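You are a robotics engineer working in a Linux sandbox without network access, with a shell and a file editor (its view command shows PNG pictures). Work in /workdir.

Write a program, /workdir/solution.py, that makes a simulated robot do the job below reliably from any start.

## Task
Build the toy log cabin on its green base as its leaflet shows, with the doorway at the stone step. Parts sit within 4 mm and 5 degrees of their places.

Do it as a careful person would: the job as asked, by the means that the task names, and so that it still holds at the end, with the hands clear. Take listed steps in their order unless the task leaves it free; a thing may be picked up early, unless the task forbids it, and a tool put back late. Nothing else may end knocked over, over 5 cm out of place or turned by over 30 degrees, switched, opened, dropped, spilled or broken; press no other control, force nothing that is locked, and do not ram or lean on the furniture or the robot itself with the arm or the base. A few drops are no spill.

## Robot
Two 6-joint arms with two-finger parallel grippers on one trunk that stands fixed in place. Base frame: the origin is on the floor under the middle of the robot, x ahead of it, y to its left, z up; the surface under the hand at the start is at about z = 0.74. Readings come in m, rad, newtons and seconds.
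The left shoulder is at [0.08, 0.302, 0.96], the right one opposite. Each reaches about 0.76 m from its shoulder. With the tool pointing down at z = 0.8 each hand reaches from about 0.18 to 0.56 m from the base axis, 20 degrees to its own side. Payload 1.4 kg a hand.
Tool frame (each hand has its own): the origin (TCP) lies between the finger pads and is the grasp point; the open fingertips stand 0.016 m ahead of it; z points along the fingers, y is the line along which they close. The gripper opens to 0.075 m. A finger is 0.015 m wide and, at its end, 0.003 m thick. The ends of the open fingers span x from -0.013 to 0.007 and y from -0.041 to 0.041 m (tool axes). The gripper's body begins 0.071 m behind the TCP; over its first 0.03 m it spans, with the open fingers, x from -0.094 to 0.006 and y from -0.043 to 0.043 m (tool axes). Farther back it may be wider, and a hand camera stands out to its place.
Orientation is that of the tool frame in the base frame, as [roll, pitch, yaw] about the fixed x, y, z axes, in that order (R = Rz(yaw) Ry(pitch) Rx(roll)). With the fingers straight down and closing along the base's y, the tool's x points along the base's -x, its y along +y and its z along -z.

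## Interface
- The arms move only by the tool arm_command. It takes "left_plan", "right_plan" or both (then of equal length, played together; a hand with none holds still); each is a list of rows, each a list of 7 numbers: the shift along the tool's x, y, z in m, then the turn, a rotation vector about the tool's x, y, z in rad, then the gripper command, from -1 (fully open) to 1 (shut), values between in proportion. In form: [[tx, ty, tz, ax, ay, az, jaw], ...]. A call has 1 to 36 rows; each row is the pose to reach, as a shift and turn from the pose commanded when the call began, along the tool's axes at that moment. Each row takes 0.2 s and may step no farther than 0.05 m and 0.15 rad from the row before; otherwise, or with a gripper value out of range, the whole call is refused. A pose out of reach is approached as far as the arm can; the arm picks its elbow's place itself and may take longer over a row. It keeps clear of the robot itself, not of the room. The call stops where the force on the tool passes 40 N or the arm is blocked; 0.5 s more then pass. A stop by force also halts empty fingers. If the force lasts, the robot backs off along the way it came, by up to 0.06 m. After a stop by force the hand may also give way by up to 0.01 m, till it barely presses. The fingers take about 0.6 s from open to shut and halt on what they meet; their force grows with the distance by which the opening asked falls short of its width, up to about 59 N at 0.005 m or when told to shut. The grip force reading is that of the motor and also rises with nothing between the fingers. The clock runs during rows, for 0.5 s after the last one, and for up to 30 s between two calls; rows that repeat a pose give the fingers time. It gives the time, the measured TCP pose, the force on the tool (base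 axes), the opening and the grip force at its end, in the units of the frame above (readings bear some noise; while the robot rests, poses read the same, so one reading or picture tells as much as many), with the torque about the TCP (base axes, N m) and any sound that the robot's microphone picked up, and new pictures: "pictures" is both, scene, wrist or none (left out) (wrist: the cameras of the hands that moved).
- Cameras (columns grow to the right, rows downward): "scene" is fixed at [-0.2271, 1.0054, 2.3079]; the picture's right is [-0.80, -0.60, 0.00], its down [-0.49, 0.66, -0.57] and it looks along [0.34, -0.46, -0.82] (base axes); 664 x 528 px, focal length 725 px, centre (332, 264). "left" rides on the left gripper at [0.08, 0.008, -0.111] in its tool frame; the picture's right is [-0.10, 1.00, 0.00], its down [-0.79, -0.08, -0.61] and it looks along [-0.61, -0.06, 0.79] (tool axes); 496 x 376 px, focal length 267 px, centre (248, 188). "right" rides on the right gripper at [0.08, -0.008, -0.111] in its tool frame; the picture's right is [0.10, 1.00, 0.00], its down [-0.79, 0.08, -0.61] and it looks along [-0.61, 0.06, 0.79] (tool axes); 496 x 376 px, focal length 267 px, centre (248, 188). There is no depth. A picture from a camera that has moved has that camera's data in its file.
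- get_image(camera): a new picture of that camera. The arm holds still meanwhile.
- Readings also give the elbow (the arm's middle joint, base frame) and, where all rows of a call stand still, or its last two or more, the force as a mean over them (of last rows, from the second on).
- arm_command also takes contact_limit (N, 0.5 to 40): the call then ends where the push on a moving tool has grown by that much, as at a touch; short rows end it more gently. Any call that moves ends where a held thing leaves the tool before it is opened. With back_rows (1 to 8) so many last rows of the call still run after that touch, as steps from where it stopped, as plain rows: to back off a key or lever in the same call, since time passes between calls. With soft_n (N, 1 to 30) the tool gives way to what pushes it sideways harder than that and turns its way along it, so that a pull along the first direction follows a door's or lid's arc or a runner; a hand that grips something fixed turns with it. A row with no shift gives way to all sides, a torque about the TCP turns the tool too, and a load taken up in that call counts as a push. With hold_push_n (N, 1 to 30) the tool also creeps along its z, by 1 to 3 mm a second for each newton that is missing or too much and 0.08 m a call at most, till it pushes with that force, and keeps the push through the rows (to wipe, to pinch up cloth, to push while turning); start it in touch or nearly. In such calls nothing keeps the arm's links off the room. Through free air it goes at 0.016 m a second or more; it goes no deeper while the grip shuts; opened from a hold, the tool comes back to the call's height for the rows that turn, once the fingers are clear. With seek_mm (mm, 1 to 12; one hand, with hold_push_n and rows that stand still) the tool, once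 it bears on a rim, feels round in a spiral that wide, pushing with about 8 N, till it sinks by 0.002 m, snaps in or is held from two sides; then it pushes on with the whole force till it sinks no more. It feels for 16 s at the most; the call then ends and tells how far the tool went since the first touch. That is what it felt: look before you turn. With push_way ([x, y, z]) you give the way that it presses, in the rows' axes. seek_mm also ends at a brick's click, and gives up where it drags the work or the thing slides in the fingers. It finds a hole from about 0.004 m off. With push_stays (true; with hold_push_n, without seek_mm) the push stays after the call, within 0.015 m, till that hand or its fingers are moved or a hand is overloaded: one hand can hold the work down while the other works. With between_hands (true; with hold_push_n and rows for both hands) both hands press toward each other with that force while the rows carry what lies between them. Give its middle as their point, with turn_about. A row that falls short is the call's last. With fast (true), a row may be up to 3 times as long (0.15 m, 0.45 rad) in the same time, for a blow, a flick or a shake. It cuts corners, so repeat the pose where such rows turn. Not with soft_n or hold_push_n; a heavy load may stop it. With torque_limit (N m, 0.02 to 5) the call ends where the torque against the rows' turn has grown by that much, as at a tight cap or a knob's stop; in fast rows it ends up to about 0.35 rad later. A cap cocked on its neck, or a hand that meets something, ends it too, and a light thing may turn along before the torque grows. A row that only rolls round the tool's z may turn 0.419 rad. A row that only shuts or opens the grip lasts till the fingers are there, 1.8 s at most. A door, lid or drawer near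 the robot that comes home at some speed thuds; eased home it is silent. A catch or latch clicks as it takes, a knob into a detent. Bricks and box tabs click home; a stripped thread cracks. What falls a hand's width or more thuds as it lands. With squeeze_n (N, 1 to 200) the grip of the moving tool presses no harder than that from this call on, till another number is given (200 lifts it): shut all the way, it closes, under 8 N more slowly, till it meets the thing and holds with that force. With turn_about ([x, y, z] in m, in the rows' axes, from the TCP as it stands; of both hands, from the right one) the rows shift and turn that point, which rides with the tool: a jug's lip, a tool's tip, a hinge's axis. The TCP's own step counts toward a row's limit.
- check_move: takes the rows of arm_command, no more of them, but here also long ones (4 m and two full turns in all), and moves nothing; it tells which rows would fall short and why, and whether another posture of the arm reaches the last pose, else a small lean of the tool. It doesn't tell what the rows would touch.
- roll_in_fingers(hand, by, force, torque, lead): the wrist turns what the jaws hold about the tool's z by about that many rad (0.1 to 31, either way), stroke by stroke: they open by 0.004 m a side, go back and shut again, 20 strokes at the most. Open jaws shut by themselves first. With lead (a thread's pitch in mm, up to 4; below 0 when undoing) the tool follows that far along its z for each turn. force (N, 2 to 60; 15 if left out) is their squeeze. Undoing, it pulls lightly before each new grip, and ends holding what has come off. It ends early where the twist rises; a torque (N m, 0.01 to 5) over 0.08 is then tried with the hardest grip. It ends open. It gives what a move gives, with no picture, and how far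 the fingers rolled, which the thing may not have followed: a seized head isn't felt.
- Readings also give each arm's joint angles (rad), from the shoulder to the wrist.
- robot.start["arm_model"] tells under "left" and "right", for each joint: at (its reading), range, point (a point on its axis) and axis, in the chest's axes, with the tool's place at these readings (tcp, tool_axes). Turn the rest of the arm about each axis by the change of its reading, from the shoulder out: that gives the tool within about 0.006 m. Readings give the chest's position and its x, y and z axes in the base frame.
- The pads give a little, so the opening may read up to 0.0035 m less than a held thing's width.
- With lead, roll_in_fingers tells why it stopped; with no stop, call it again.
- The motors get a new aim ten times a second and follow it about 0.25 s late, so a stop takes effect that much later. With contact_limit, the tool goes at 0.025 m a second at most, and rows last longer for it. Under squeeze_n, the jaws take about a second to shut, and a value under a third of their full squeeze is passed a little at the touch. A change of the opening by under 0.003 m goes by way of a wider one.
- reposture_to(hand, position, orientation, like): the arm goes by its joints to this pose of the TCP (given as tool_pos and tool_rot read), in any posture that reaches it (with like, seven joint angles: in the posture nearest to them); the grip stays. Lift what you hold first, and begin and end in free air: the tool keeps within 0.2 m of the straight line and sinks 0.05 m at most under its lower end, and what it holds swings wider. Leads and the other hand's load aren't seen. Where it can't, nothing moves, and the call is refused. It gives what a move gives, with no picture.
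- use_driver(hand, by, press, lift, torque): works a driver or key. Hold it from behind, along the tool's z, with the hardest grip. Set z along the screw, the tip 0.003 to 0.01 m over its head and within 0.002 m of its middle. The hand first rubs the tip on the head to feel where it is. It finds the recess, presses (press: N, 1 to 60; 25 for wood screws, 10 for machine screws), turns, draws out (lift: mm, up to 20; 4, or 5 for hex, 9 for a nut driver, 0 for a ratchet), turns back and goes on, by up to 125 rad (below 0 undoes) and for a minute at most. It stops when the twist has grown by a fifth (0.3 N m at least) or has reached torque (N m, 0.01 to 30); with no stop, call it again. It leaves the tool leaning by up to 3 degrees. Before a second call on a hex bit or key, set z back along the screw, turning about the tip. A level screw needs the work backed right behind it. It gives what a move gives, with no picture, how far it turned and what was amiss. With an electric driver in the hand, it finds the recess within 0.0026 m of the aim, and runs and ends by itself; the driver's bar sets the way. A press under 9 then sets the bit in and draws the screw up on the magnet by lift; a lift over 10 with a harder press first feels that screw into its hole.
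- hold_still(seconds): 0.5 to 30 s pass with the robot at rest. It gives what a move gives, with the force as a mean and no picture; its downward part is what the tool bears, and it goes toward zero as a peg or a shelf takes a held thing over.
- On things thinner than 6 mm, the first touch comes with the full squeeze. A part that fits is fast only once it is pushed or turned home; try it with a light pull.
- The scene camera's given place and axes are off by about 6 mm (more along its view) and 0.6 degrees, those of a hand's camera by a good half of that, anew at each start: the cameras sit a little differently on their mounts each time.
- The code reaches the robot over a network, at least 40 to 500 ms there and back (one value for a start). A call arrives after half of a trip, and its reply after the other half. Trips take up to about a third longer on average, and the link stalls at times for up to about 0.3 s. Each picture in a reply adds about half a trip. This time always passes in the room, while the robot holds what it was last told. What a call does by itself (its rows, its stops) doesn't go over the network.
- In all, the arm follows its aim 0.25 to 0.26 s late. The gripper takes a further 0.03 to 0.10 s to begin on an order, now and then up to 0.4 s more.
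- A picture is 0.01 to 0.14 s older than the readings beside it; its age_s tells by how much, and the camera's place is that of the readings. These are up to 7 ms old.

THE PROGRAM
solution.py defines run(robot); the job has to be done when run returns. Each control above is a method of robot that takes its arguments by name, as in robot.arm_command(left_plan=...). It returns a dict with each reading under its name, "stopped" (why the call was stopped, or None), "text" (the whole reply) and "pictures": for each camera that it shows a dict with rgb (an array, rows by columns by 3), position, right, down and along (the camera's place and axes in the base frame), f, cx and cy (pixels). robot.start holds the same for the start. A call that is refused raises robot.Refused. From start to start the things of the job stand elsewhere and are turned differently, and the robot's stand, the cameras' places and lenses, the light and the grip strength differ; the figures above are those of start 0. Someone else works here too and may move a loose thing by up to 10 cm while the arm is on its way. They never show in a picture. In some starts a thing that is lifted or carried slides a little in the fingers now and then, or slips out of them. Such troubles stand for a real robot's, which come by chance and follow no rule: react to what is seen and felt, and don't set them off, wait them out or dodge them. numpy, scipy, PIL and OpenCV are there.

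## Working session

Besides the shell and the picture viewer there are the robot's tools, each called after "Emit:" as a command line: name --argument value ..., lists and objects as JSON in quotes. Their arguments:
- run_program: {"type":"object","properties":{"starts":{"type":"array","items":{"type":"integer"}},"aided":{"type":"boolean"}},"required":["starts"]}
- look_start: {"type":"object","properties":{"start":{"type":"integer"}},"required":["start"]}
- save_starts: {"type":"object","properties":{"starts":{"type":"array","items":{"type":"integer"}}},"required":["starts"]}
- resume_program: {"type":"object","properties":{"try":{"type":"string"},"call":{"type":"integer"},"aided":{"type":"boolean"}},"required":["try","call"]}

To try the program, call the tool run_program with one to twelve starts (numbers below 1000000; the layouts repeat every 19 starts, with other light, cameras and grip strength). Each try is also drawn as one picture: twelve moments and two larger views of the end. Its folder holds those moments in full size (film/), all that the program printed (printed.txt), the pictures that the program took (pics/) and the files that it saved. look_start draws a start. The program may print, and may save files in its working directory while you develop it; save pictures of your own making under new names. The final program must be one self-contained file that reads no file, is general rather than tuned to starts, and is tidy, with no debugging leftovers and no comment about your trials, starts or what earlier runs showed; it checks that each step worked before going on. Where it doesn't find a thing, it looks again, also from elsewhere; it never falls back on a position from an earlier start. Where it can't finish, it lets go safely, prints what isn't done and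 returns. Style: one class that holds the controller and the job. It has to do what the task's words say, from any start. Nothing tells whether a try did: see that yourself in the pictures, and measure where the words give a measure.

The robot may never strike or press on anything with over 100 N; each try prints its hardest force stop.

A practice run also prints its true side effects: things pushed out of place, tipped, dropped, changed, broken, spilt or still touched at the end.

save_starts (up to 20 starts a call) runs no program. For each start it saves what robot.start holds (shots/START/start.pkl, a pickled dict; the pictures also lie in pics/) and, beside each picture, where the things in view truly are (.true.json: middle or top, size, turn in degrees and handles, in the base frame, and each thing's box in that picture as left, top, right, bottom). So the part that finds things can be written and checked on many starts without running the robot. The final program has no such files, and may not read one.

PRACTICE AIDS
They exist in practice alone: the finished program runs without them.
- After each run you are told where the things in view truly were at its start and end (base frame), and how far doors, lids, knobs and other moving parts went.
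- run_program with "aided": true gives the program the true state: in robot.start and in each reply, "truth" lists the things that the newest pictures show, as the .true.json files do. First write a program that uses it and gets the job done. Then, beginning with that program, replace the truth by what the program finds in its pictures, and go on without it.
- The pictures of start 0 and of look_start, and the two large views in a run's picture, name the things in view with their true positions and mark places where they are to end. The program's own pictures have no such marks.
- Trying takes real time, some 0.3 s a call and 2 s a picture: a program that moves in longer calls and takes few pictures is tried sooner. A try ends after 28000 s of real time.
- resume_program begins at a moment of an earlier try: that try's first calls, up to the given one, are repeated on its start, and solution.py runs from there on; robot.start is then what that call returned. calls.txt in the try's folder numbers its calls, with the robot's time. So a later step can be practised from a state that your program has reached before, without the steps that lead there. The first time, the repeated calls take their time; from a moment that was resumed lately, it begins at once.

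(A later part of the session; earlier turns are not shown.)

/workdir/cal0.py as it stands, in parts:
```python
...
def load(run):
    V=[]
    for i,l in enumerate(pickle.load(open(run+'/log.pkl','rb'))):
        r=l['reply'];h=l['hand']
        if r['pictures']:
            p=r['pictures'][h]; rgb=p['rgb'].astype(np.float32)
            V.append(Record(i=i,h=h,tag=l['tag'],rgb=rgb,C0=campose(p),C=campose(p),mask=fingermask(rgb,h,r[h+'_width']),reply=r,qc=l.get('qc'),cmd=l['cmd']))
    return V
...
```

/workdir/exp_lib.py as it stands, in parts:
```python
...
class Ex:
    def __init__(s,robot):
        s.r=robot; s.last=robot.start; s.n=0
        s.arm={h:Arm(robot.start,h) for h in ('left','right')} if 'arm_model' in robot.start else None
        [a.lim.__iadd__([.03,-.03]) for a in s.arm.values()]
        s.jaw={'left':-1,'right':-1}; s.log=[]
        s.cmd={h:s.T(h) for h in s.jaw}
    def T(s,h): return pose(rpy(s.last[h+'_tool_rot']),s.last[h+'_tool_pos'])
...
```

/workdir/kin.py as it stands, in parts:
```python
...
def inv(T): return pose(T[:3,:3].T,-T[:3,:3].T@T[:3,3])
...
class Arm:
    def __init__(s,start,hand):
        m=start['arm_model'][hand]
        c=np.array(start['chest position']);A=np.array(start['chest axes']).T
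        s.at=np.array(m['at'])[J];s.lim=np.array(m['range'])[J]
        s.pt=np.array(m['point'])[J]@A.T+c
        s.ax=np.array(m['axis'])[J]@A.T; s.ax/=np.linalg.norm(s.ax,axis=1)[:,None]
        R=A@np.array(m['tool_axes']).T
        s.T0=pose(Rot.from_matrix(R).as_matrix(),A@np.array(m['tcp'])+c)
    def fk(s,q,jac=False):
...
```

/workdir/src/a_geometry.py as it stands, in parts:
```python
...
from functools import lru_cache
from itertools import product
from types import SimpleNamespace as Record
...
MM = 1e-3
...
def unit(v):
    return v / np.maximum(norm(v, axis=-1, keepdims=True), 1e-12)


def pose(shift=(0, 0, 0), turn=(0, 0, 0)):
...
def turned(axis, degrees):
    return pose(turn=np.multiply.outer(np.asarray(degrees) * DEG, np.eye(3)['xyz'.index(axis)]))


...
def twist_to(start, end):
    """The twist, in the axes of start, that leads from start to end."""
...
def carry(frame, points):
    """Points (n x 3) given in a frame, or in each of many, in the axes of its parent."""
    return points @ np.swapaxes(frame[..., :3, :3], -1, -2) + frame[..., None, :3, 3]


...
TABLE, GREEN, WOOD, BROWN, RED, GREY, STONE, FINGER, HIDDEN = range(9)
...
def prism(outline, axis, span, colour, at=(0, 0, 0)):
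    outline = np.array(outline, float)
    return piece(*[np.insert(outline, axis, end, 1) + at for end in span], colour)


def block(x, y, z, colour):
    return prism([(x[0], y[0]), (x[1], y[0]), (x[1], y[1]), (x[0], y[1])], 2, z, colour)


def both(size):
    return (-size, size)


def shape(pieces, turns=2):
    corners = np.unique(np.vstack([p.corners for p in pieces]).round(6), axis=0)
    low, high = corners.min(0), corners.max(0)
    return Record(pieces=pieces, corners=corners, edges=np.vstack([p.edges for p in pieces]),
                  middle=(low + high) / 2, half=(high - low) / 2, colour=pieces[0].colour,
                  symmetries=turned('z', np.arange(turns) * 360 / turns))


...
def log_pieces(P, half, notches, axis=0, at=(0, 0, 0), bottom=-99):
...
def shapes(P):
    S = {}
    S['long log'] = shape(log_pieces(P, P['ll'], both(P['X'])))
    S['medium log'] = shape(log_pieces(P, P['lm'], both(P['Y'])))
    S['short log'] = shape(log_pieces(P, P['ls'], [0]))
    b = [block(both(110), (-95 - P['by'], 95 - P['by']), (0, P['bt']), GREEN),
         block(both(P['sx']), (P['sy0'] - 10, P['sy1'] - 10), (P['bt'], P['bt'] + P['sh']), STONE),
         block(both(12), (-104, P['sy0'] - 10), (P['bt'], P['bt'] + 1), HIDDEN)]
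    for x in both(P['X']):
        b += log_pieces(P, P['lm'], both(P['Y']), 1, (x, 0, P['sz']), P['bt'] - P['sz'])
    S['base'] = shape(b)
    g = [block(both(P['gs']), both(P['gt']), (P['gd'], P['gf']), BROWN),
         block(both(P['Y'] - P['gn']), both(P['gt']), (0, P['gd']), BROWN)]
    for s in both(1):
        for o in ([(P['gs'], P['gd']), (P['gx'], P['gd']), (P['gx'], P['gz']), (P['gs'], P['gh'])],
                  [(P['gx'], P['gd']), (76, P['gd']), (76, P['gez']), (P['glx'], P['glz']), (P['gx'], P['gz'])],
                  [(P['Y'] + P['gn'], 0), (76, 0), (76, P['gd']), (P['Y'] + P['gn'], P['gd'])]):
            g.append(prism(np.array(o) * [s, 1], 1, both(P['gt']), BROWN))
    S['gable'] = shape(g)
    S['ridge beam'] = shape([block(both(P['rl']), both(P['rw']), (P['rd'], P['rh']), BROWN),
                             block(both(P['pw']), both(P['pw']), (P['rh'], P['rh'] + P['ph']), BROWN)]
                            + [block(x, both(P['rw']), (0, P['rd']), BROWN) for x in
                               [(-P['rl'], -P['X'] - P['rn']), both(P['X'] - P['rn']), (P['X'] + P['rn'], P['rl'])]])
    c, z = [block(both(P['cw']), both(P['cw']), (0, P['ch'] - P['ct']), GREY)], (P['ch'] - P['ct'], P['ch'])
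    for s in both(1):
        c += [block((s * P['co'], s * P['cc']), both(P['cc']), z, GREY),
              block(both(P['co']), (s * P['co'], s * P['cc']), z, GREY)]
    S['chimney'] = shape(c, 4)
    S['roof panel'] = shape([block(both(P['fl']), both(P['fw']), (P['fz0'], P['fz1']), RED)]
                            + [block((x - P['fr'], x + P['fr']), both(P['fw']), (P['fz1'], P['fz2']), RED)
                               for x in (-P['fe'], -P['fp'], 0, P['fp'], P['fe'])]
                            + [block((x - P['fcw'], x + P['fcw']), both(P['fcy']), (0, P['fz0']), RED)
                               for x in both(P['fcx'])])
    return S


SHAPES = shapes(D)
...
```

View /workdir/v/a.png

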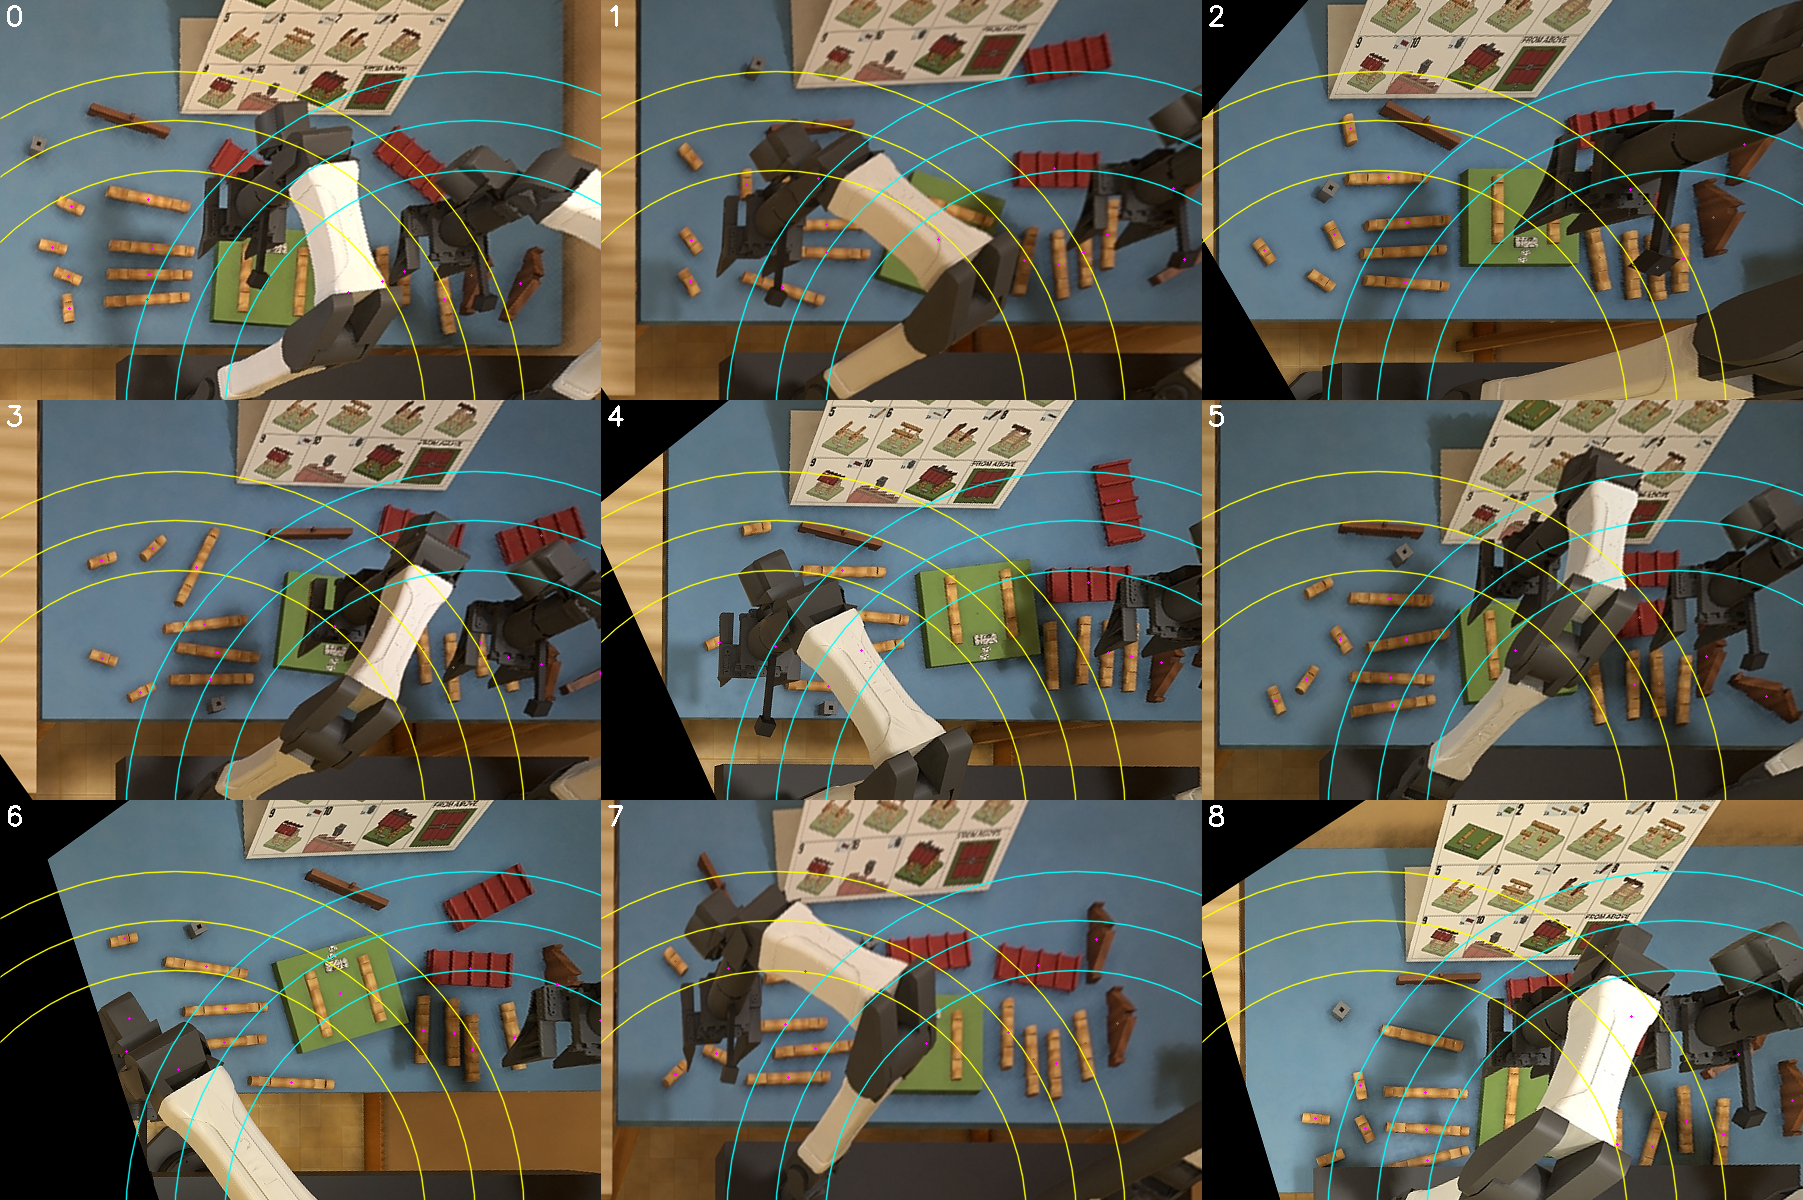

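View /workdir/v/b.png

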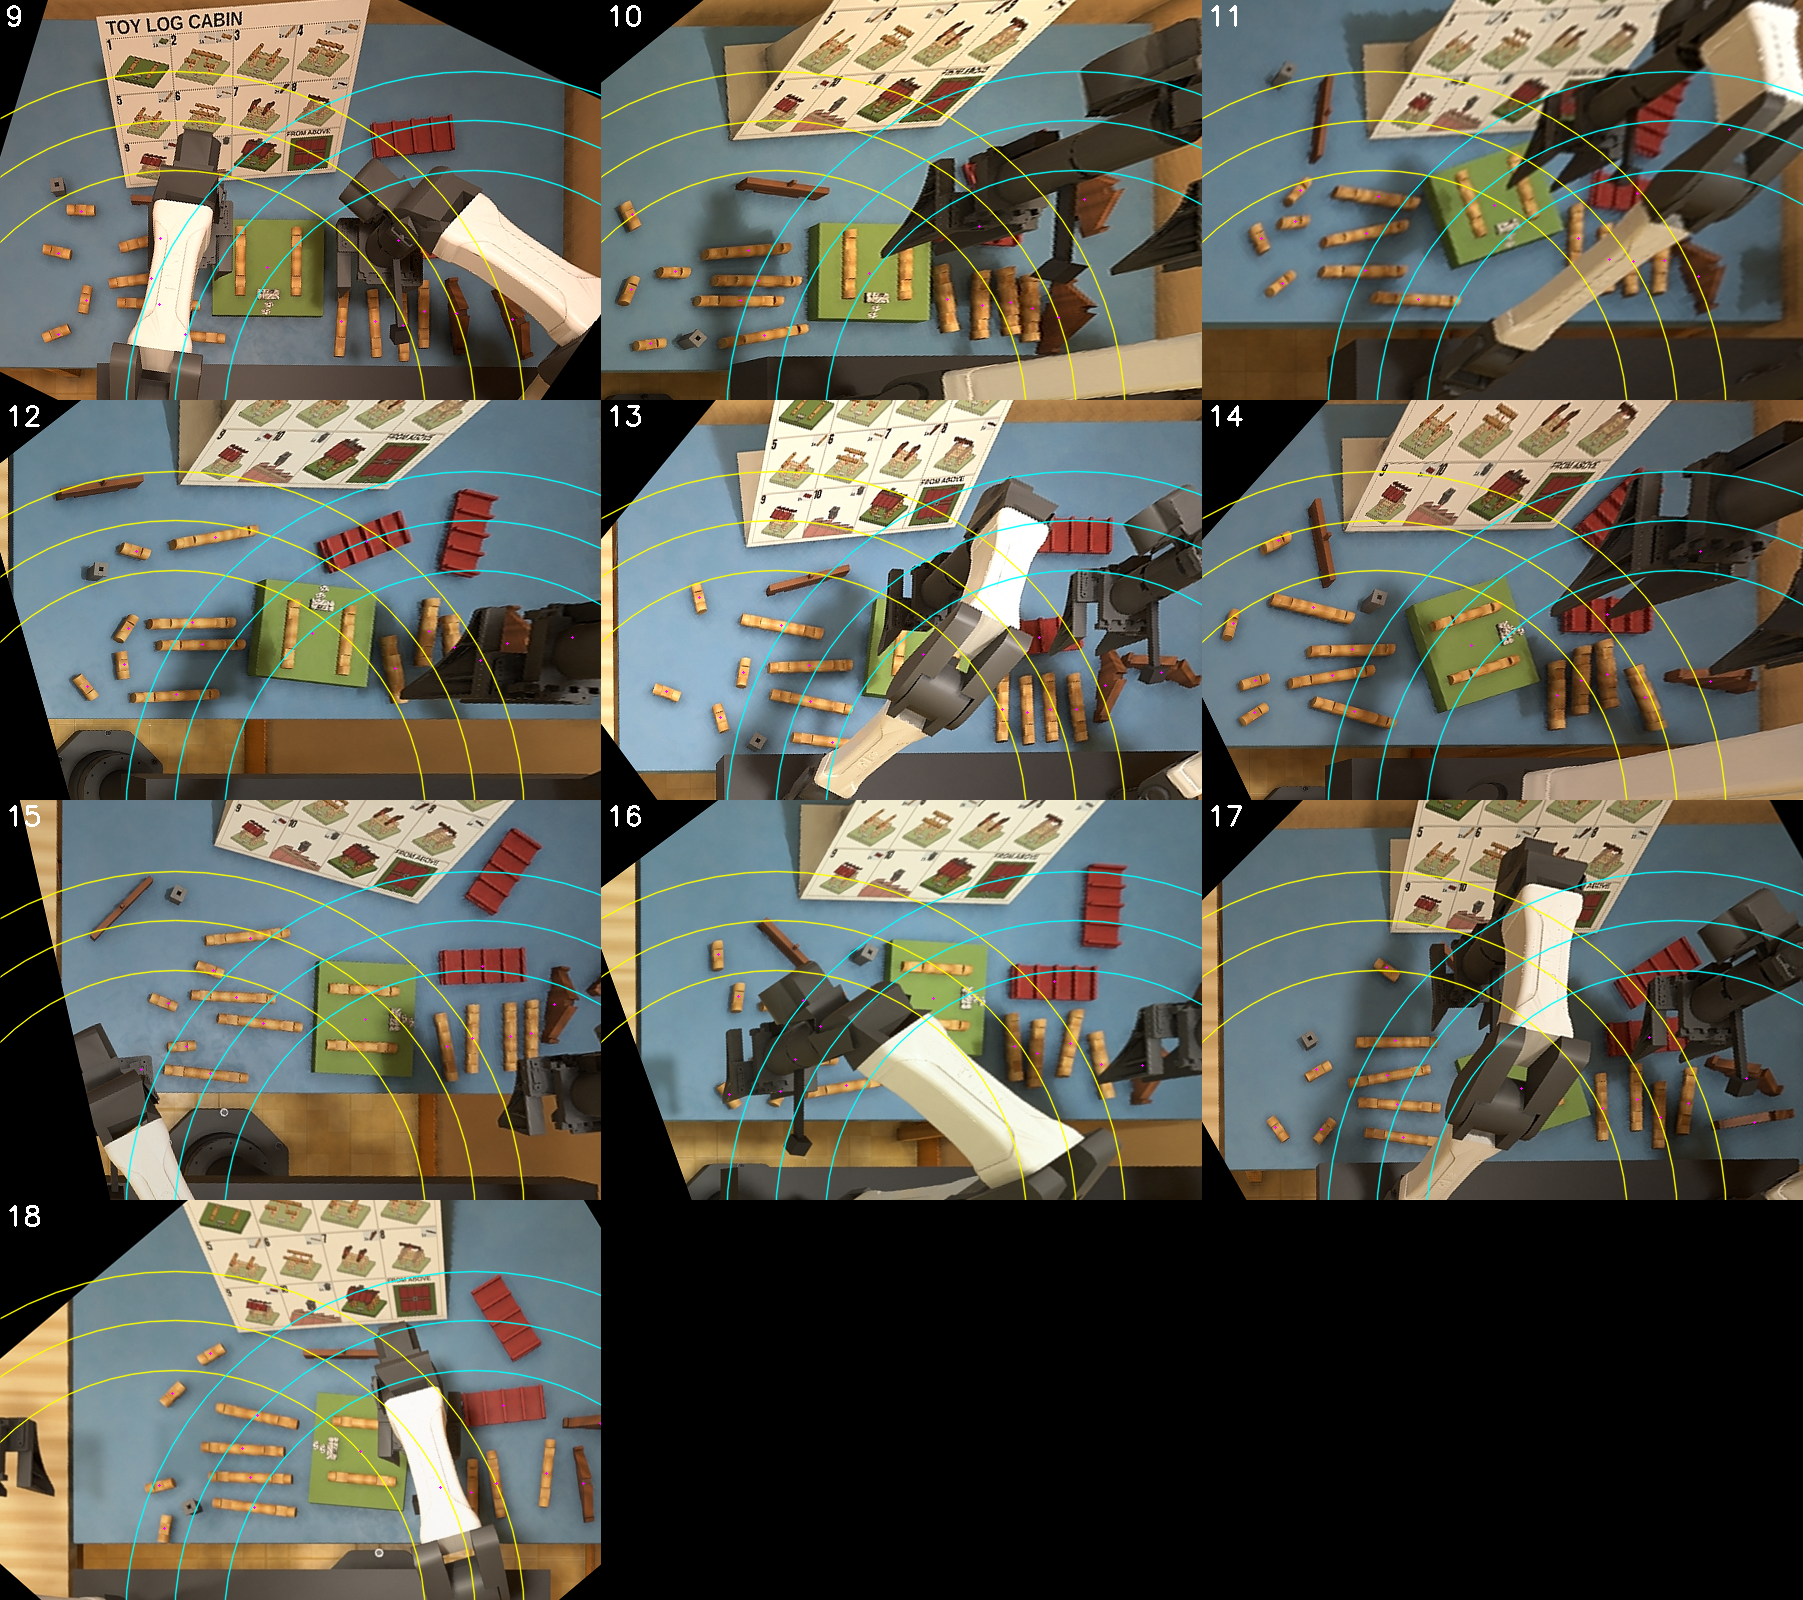

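```bash
cd /workdir; cat > t0.py <<'E'
from kin import *
import pickle
np.set_printoptions(precision=3,suppress=True,linewidth=170)
for i in range(19):
    s=pickle.load(open(f'shots/{i}/start.pkl','rb'))
    print(i,*[str(np.array(s[h+'_tool_pos']))+str(np.array(s[h+'_joint angles'])[J].round(1)) for h in('left','right')])
st=pickle.load(open('shots/9/start.pkl','rb')); L=pickle.load(open('runs/006_start9/log.pkl','rb'))
E=[]
for l in L:
    r=l['reply'];h=l['hand'];a=Arm(st,h);T=a.fk(np.array(r[h+'_joint angles'])[J])
    E.append(np.r_[(T[:3,3]-r[h+'_tool_pos'])*1000,np.array(r['chest position'])*1000])
print(np.array(E).std(0),np.array(E).mean(0))
print(L[5]['reply']['text']); print({k:v for k,v in L[5]['reply']['pictures']['left'].items() if k!='rgb'})
E
python3 t0.py; grep -v "^lean\|^park" runs/007_start13/printed.txt | sed -n 8,30p | cut -c1-200; head -5 runs/006_start9/calls.txt
```

```text
0 [0.293 0.333 1.008][-0.1  0.   1.7  1.4  1.6 -0.1] [ 0.269 -0.02   0.964][0.8 0.4 1.4 1.3 1.6 0.8]
1 [0.269 0.458 0.958][-0.6  0.1  1.8  1.2  1.6 -0.5] [ 0.31  -0.125  0.962][0.5 0.3 1.6 1.3 1.6 0.5]
2 [0.35  0.188 0.961][0.3 0.3 1.6 1.3 1.6 0.3] [ 0.271 -0.445  0.958][-0.5  0.1  1.8  1.3  1.6 -0.5]
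3 [0.297 0.155 1.021][0.5 0.2 1.5 1.5 1.6 0.5] [ 0.254 -0.093  1.02 ][0.7 0.2 1.5 1.5 1.6 0.7]
4 [0.289 0.421 0.96 ][-0.4  0.1  1.8  1.3  1.6 -0.4] [ 0.344 -0.193  0.961][0.3 0.3 1.6 1.3 1.6 0.3]
5 [0.349 0.186 0.961][0.3 0.3 1.6 1.3 1.6 0.3] [ 0.307 -0.127  0.961][0.5 0.2 1.6 1.3 1.6 0.5]
6 [0.267 0.45  0.96 ][-0.5  0.1  1.8  1.3  1.6 -0.5] [ 0.349 -0.182  0.963][0.3 0.3 1.5 1.3 1.6 0.3]
7 [0.243 0.485 0.96 ][-0.7  0.1  1.8  1.2  1.6 -0.7] [ 0.283 -0.437  1.007][-0.5  0.1  1.6  1.4  1.6 -0.5]
8 [0.306 0.131 0.961][0.5 0.2 1.6 1.3 1.6 0.5] [ 0.312 -0.113  0.961][0.6 0.3 1.6 1.3 1.6 0.5]
9 [0.296 0.266 0.96 ][0.1 0.  1.9 1.2 1.6 0.1] [ 0.27  -0.015  0.962][0.8 0.4 1.4 1.3 1.6 0.8]
10 [0.299 0.313 0.96 ][-0.   0.   1.9  1.2  1.6 -0. ] [ 0.271 -0.04   0.961][0.8 0.3 1.5 1.3 1.6 0.8]
11 [0.373 0.209 0.961][0.3 0.4 1.5 1.3 1.6 0.2] [ 0.278 -0.436  0.958][-0.5  0.1  1.8  1.3  1.6 -0.5]
12 [0.293 0.161 1.013][0.5 0.1 1.5 1.4 1.6 0.5] [ 0.309 -0.127  0.962][0.5 0.3 1.6 1.3 1.6 0.5]
13 [0.3   0.145 0.962][0.5 0.2 1.7 1.2 1.6 0.5] [ 0.304 -0.136  0.961][0.5 0.2 1.7 1.2 1.6 0.5]
14 [0.316 0.244 1.006][0.2 0.1 1.6 1.4 1.6 0.2] [ 0.268 -0.05   0.962][0.8 0.3 1.5 1.3 1.6 0.8]
15 [0.285 0.427 0.962][-0.4  0.1  1.8  1.3  1.6 -0.4] [ 0.289 -0.167  1.027][0.4 0.1 1.5 1.5 1.5 0.4]
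16 [0.268 0.462 0.96 ][-0.6  0.1  1.8  1.2  1.6 -0.6] [ 0.298 -0.144  0.962][0.5 0.2 1.7 1.3 1.5 0.5]
17 [0.372 0.212 0.961][0.2 0.4 1.5 1.3 1.6 0.2] [ 0.315 -0.103  0.962][0.6 0.3 1.5 1.3 1.6 0.6]
18 [0.284 0.425 0.992][-0.4  0.1  1.7  1.4  1.6 -0.4] [ 0.339 -0.204  0.962][0.3 0.2 1.6 1.3 1.6 0.3]
[0.304 0.265 0.268 0.    0.027 0.   ] [  0.02    0.081  -0.134   0.1     0.004 959.9  ]
clock: 11.5
left_tool_pos: [0.3096, 0.1572, 0.9486]
left_tool_rot: [3.129, -0.077, 2.63]
left_contact_force: [-8.8, 5.6, -3.8]
left_mean force: [-7.72, 4.75, -3.44]
left_moment: [-0.01, -0.15, 0.05]
left_width: 0.0002
left_grasp_force: 40.4
left_joint angles: [0.524, 0.305, 0.0, 1.613, 1.3, 1.581, 0.012]
left_elbow: [0.1461, 0.2513, 1.211]
right_tool_pos: [0.2883, -0.3777, 0.9982]
right_tool_rot: [3.138, 0.014, 3.136]
right_contact_force: [6.5, -0.8, 2.9]
right_mean force: [7.01, -1.09, 2.8]
right_moment: [-0.01, -0.13, -0.04]
right_width: 0.0748
right_grasp_force: 0.0
right_joint angles: [-0.283, 0.031, 0.0, 1.719, 1.379, 1.562, -0.278]
right_elbow: [0.089, -0.3083, 1.2243]
left joints allow a turn about the tool's z of: [2.094, -2.094]
chest position: [0.0001, 0.0, 0.9599]
chest axes: [[1.0, 0.0, 0.0], [0.0, 1.0, 0.0], [0.0, 0.0, 1.0]]
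{'position': array([0.25 , 0.199, 1.065]), 'right': array([0.572, 0.82 , 0.004]), 'down': array([ 0.684, -0.48 ,  0.549]), 'along': array([ 0.452, -0.311, -0.836]), 'f': 267.3, 'cx': 248.0, 'cy': 188.0, 'age_s': 0.101}
unreachable 0.05071116146838874 0.20745500753523036 [ 0.01532388 -0.23563549  1.92556199  1.50589     1.56687253  0.01432354]
plate left t 22.5 err mm [11.2 -3.3 -1.5] deg [-1.13 -0.81 -1.1 ] F [5.6, -0.4, 3.0] w 0.0748 None
0.3 0 0 0
    every row is in reach
    every row is in reach
    every row is in reach
    left hand would fall short: row 1 (row 1: the arm would meet the robot's body; short by 0.009 m and 0.0 rad; no clear posture reaches the last pose from here; i
    left hand would fall short: row 1 (row 1: the arm would meet the robot's body; short by 0.069 m and 0.0 rad; no clear posture reaches the last pose from here; i
    left hand would fall short: row 1 (row 1: the arm would meet the robot's body; short by 0.098 m and 0.0 rad; no clear posture reaches the last pose from here; i
0.3 0 -15 0
    every row is in reach
    every row is in reach
    every row is in reach
    every row is in reach
    every row is in reach
    left hand would fall short: row 1 (row 1: the arm would meet the robot's body; short by 0.059 m and 0.087 rad; no clear posture reaches the last pose from here;
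0.3 80 0 0
    every row is in reach
    every row is in reach
    left hand would fall short: row 1 (row 1: the arm would meet the robot's body; short by 0.011 m and 0.105 rad; no clear posture reaches the last pose from here;
    left hand would fall short: row 1 (row 1: the arm would meet the robot's body; short by 0.037 m and 0.297 rad; no clear posture reaches the last pose from here;
    left hand would fall short: row 1 (row 1: the arm would meet the robot's body; short by 0.057 m and 0.436 rad; no clear posture reaches the last pose from here)
    left hand would fall short: row 1 (row 1: the arm would meet the robot's body; short by 0.075 m and 0.524 rad; no clear posture reaches the last pose from here)
1 3.1 s arm_command
2 5.0 s arm_command
3 6.7 s arm_command
4 8.2 s arm_command
5 9.9 s arm_command
```

```bash
cd /workdir; python3 - <<'E'
import re
s=open('src/a_geometry.py').read()
s=s.replace('from itertools import product','from itertools import accumulate, product')
s=s.replace('''def shape(pieces, turns=2):
    corners = np.unique(np.vstack([p.corners for p in pieces]).round(6), axis=0)
    low, high = corners.min(0), corners.max(0)
    return Record(pieces=pieces, corners=corners, edges=np.vstack([p.edges for p in pieces]),
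                  middle=(low + high) / 2, half=(high - low) / 2, colour=pieces[0].colour,
                  symmetries=turned('z', np.arange(turns) * 360 / turns))
''','''def box_round(pieces):
    corners = np.vstack([p.corners for p in pieces]) / MM
    return block(*zip(corners.min(0), corners.max(0)), HIDDEN)


def shape(pieces, hulls=None, turns=2):
    """The hulls stand for the shape in tests for room, and the first of them is its bulk."""
    hulls = hulls or [box_round(pieces)]
    corners = np.unique(np.vstack([p.corners for p in pieces]).round(6), axis=0)
    bulk = corners[depth_in(hulls[0], corners) > -0.1 * MM]
    low, high = corners.min(0), corners.max(0)
    return Record(pieces=pieces, hulls=hulls, corners=corners, bulk=bulk, low=low, high=high,
                  edges=np.vstack([p.edges for p in pieces]), colour=pieces[0].colour,
                  symmetries=turned('z', np.arange(turns) * 360 / turns))


def depth_in(part, points):
    """How deep each point lies inside a convex piece; below zero outside."""
    return (part.offsets - points @ part.normals.T).min(-1)
''')
s=s.replace('''    for x in both(P['X']):
        b += log_pieces(P, P['lm'], both(P['Y']), 1, (x, 0, P['sz']), P['bt'] - P['sz'])
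    S['base'] = shape(b)
''','''    sills = [log_pieces(P, P['lm'], both(P['Y']), 1, (x, 0, P['sz']), P['bt'] - P['sz']) for x in both(P['X'])]
    S['base'] = shape(b + sills[0] + sills[1], [*b[:2], *map(box_round, sills)])
''')
s=s.replace("S['gable'] = shape(g)","S['gable'] = shape(g, [prism([(-76, 0), (76, 0), (76, 19), (70, 22), (7, 50), (-7, 50), (-70, 22), (-76, 19)],\n                                 1, both(P['gt']), HIDDEN)])")
a=s.index("    S['ridge beam']"); b=s.index("    c, z = ")
s=s[:a]+'''    r = [block(both(P['rl']), both(P['rw']), (P['rd'], P['rh']), BROWN)]
    r += [block(x, both(P['rw']), (0, P['rd']), BROWN) for x in
          [(-P['rl'], -P['X'] - P['rn']), both(P['X'] - P['rn']), (P['X'] + P['rn'], P['rl'])]]
    peg = block(both(P['pw']), both(P['pw']), (P['rh'], P['rh'] + P['ph']), BROWN)
    S['ridge beam'] = shape(r + [peg], [box_round(r), peg])
'''+s[b:]
s=s.replace("shape(c, 4)","shape(c, turns=4)")
s=s.replace("    return S\n","    S['leaflet'] = shape([prism([(0, 0), (300, 0), (150, 285)], 1, both(215), HIDDEN)])\n    S['leaflet'].hulls = S['leaflet'].pieces\n    return S\n")
open('src/a_geometry.py','w').write(s)
E
cat > src/c_arms.py <<'E'


# The arms. Their readings list seven joints, of which six move.

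JOINTS = [0, 1, 3, 4, 5, 6]
DOWN = turned('y', 180)
DEAD_BAND = np.array([8, 31, 18, 22, 18, 14]) * 1e-3
SAG = np.array([0, 5, 0, 0, 0, 0]) * 1e-3
JITTER = np.array([2, 3, 4, 2, 2, 2]) * 1e-3
PLAY = np.array([2, 3, 0.5, 6, 5, 13]) * 1e-3
DRIFT = np.array([3, 3, 4, 6, 6, 7]) * 1e-3
ARM_ERRORS = np.r_[[0.04] * 6, [1e-4, 0.02, 0.02, 0.04, 0.04, 1e-4], PLAY / 3 + 1e-3, DRIFT]


def squared_up(columns, position):
    left, _, right = np.linalg.svd(columns)
    result = pose(position)
    result[:3, :3] = left @ right
    return result


def arm_chain(start, name):
    model = start['arm_model'][name]
    chest = squared_up(np.transpose(start['chest axes']), start['chest position'])
    at, limits, points, axes = (np.array(model[key])[JOINTS] for key in ('at', 'range', 'point', 'axis'))
    limits = limits + [0.1, -0.1]
    limits[2, 0] = 0.4
    return Record(at=at, limits=limits, points=carry(chest, points), axes=unit(axes @ chest[:3, :3].T),
                  tool=chest @ squared_up(np.transpose(model['tool_axes']), model['tcp']))


def camera_mount(side):
    return squared_up([[-0.0977 * side, -0.7865, -0.6098], [0.9952, -0.0772 * side, -0.0599 * side],
                       [0, -0.6128, 0.7903]], [0.0804, 0.0077 * side, -0.1103])


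def forward(chain, angles):
    """The tool's pose, its twist for each joint's turn (as columns), and a point on each joint."""
    turns = pose(turn=(angles - chain.at)[..., None] * chain.axes)
    turns[..., :3, 3] = chain.points - carry(turns, chain.points[:, None])[..., 0, :]
    links = np.stack(list(accumulate(np.moveaxis(turns, -3, 0), np.matmul)), -3)
    tool = links[..., -1, :, :] @ chain.tool
    points = carry(links, chain.points[:, None])[..., 0, :]
    axes = (links[..., :3, :3] @ chain.axes[..., None])[..., 0]
    shifts = np.cross(axes, tool[..., None, :3, 3] - points)
    twists = np.concatenate([shifts @ tool[..., :3, :3], axes @ tool[..., :3, :3]], -1)
    return tool, np.swapaxes(twists, -1, -2), points


def inverse(chain, goals):
    """The joint angles that come nearest to each tool pose, and whether they reach it."""
    way = goals[..., :2, 3] - chain.points[0, :2]
    swing = np.arctan2(way[..., 1], way[..., 0]) * chain.axes[0, 2]
    angles = np.stack(np.broadcast_arrays(swing, 0.7, 1.4, 0.8, 1.57, 0), -1)
    weights = np.array([1, 1, 1, 0.3, 0.3, 0.3])
    for _ in range(24):
        tool, twists, _ = forward(chain, angles)
        miss = twist_to(tool, goals) * weights
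        rows = np.swapaxes(twists, -1, -2) * weights
        pull = (rows @ miss[..., None])[..., 0]
        free = np.where(pull > 0, angles < chain.limits[:, 1], angles > chain.limits[:, 0])
        rows = rows * free[..., None]
        step = np.linalg.solve(rows @ np.swapaxes(rows, -1, -2) + 2e-4 * np.eye(6), rows @ miss[..., None])[..., 0]
        angles = np.clip(angles + step / np.maximum(1, abs(step).max(-1, keepdims=True) / 0.4), *chain.limits.T)
    return angles, norm(miss, axis=-1) < 0.3 * MM


def error_terms(chain, angles, lag):
    """How each joint's offset, sag, backlash and drift add to its reading."""
    tool, twists, _ = forward(chain, angles)
    return np.hstack([np.eye(6), np.diag(tool[2, :3] @ twists[:3]), -np.diag(lag), np.eye(6)])


def hand_pose(position, yaw, lean=0, roll=0):
    """A tool pose; at zero angles it points down with its camera toward -x. It leans toward +x."""
    return pose(position) @ turned('z', yaw) @ turned('x', roll) @ turned('y', -np.asarray(lean)) @ DOWN


def room_between(balls, solids, places):
    """The gap between each ball (x, y, z, radius) and the nearest of these shapes."""
    gaps = np.ones(balls.shape[:-1])
    for solid, place in zip(solids, places):
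        local = carry(inv(place), balls[..., :3])
        near = norm(local - np.clip(local, solid.low, solid.high), axis=-1) - balls[..., 3] < 0.03
        for hull in solid.hulls:
            gaps[near] = np.minimum(gaps[near], -depth_in(hull, local[near]) - balls[near, 3])
    return gaps
E
python3 - <<'E'
import time,pickle
exec(''.join(open(f'/workdir/src/{n}.py').read() for n in('a_geometry','b_vision','c_arms')))
s=pickle.load(open('/workdir/shots/0/start.pkl','rb'))
c=arm_chain(s,'right'); rng=np.random.default_rng(0)
q=np.c_[rng.uniform(-.8,1.2,2000),rng.uniform(0.1,1.5,2000),rng.uniform(.5,2.2,2000),rng.uniform(-.5,1.4,2000),rng.uniform(.8,2.3,2000),rng.uniform(-1.9,1.9,2000)]
T=forward(c,q)[0]; t=time.time(); a,ok=inverse(c,T); print(time.time()-t,ok.mean(),(abs(a-q).max(1)<.01).mean(), ok[(T[:,2,2]<-.5)&(T[:,0,3]>.18)].mean())
print(q[~ok&(T[:,2,2]<-.5)&(T[:,0,3]>.18)][:10].round(2))
t=time.time(); a,ok=inverse(c,T[0]); print(time.time()-t,ok)
for k,v in SHAPES.items(): print(k,len(v.corners),len(v.bulk),len(v.edges))
E
```

```text
0.6900365352630615 0.996 0.996 1.0
[]
0.019238948822021484 True
long log 140 140 222
medium log 140 140 222
short log 88 88 138
base 272 40 480
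gable 52 52 102
ridge beam 36 32 60
chimney 32 32 60
roof panel 64 64 96
leaflet 6 6 9
```

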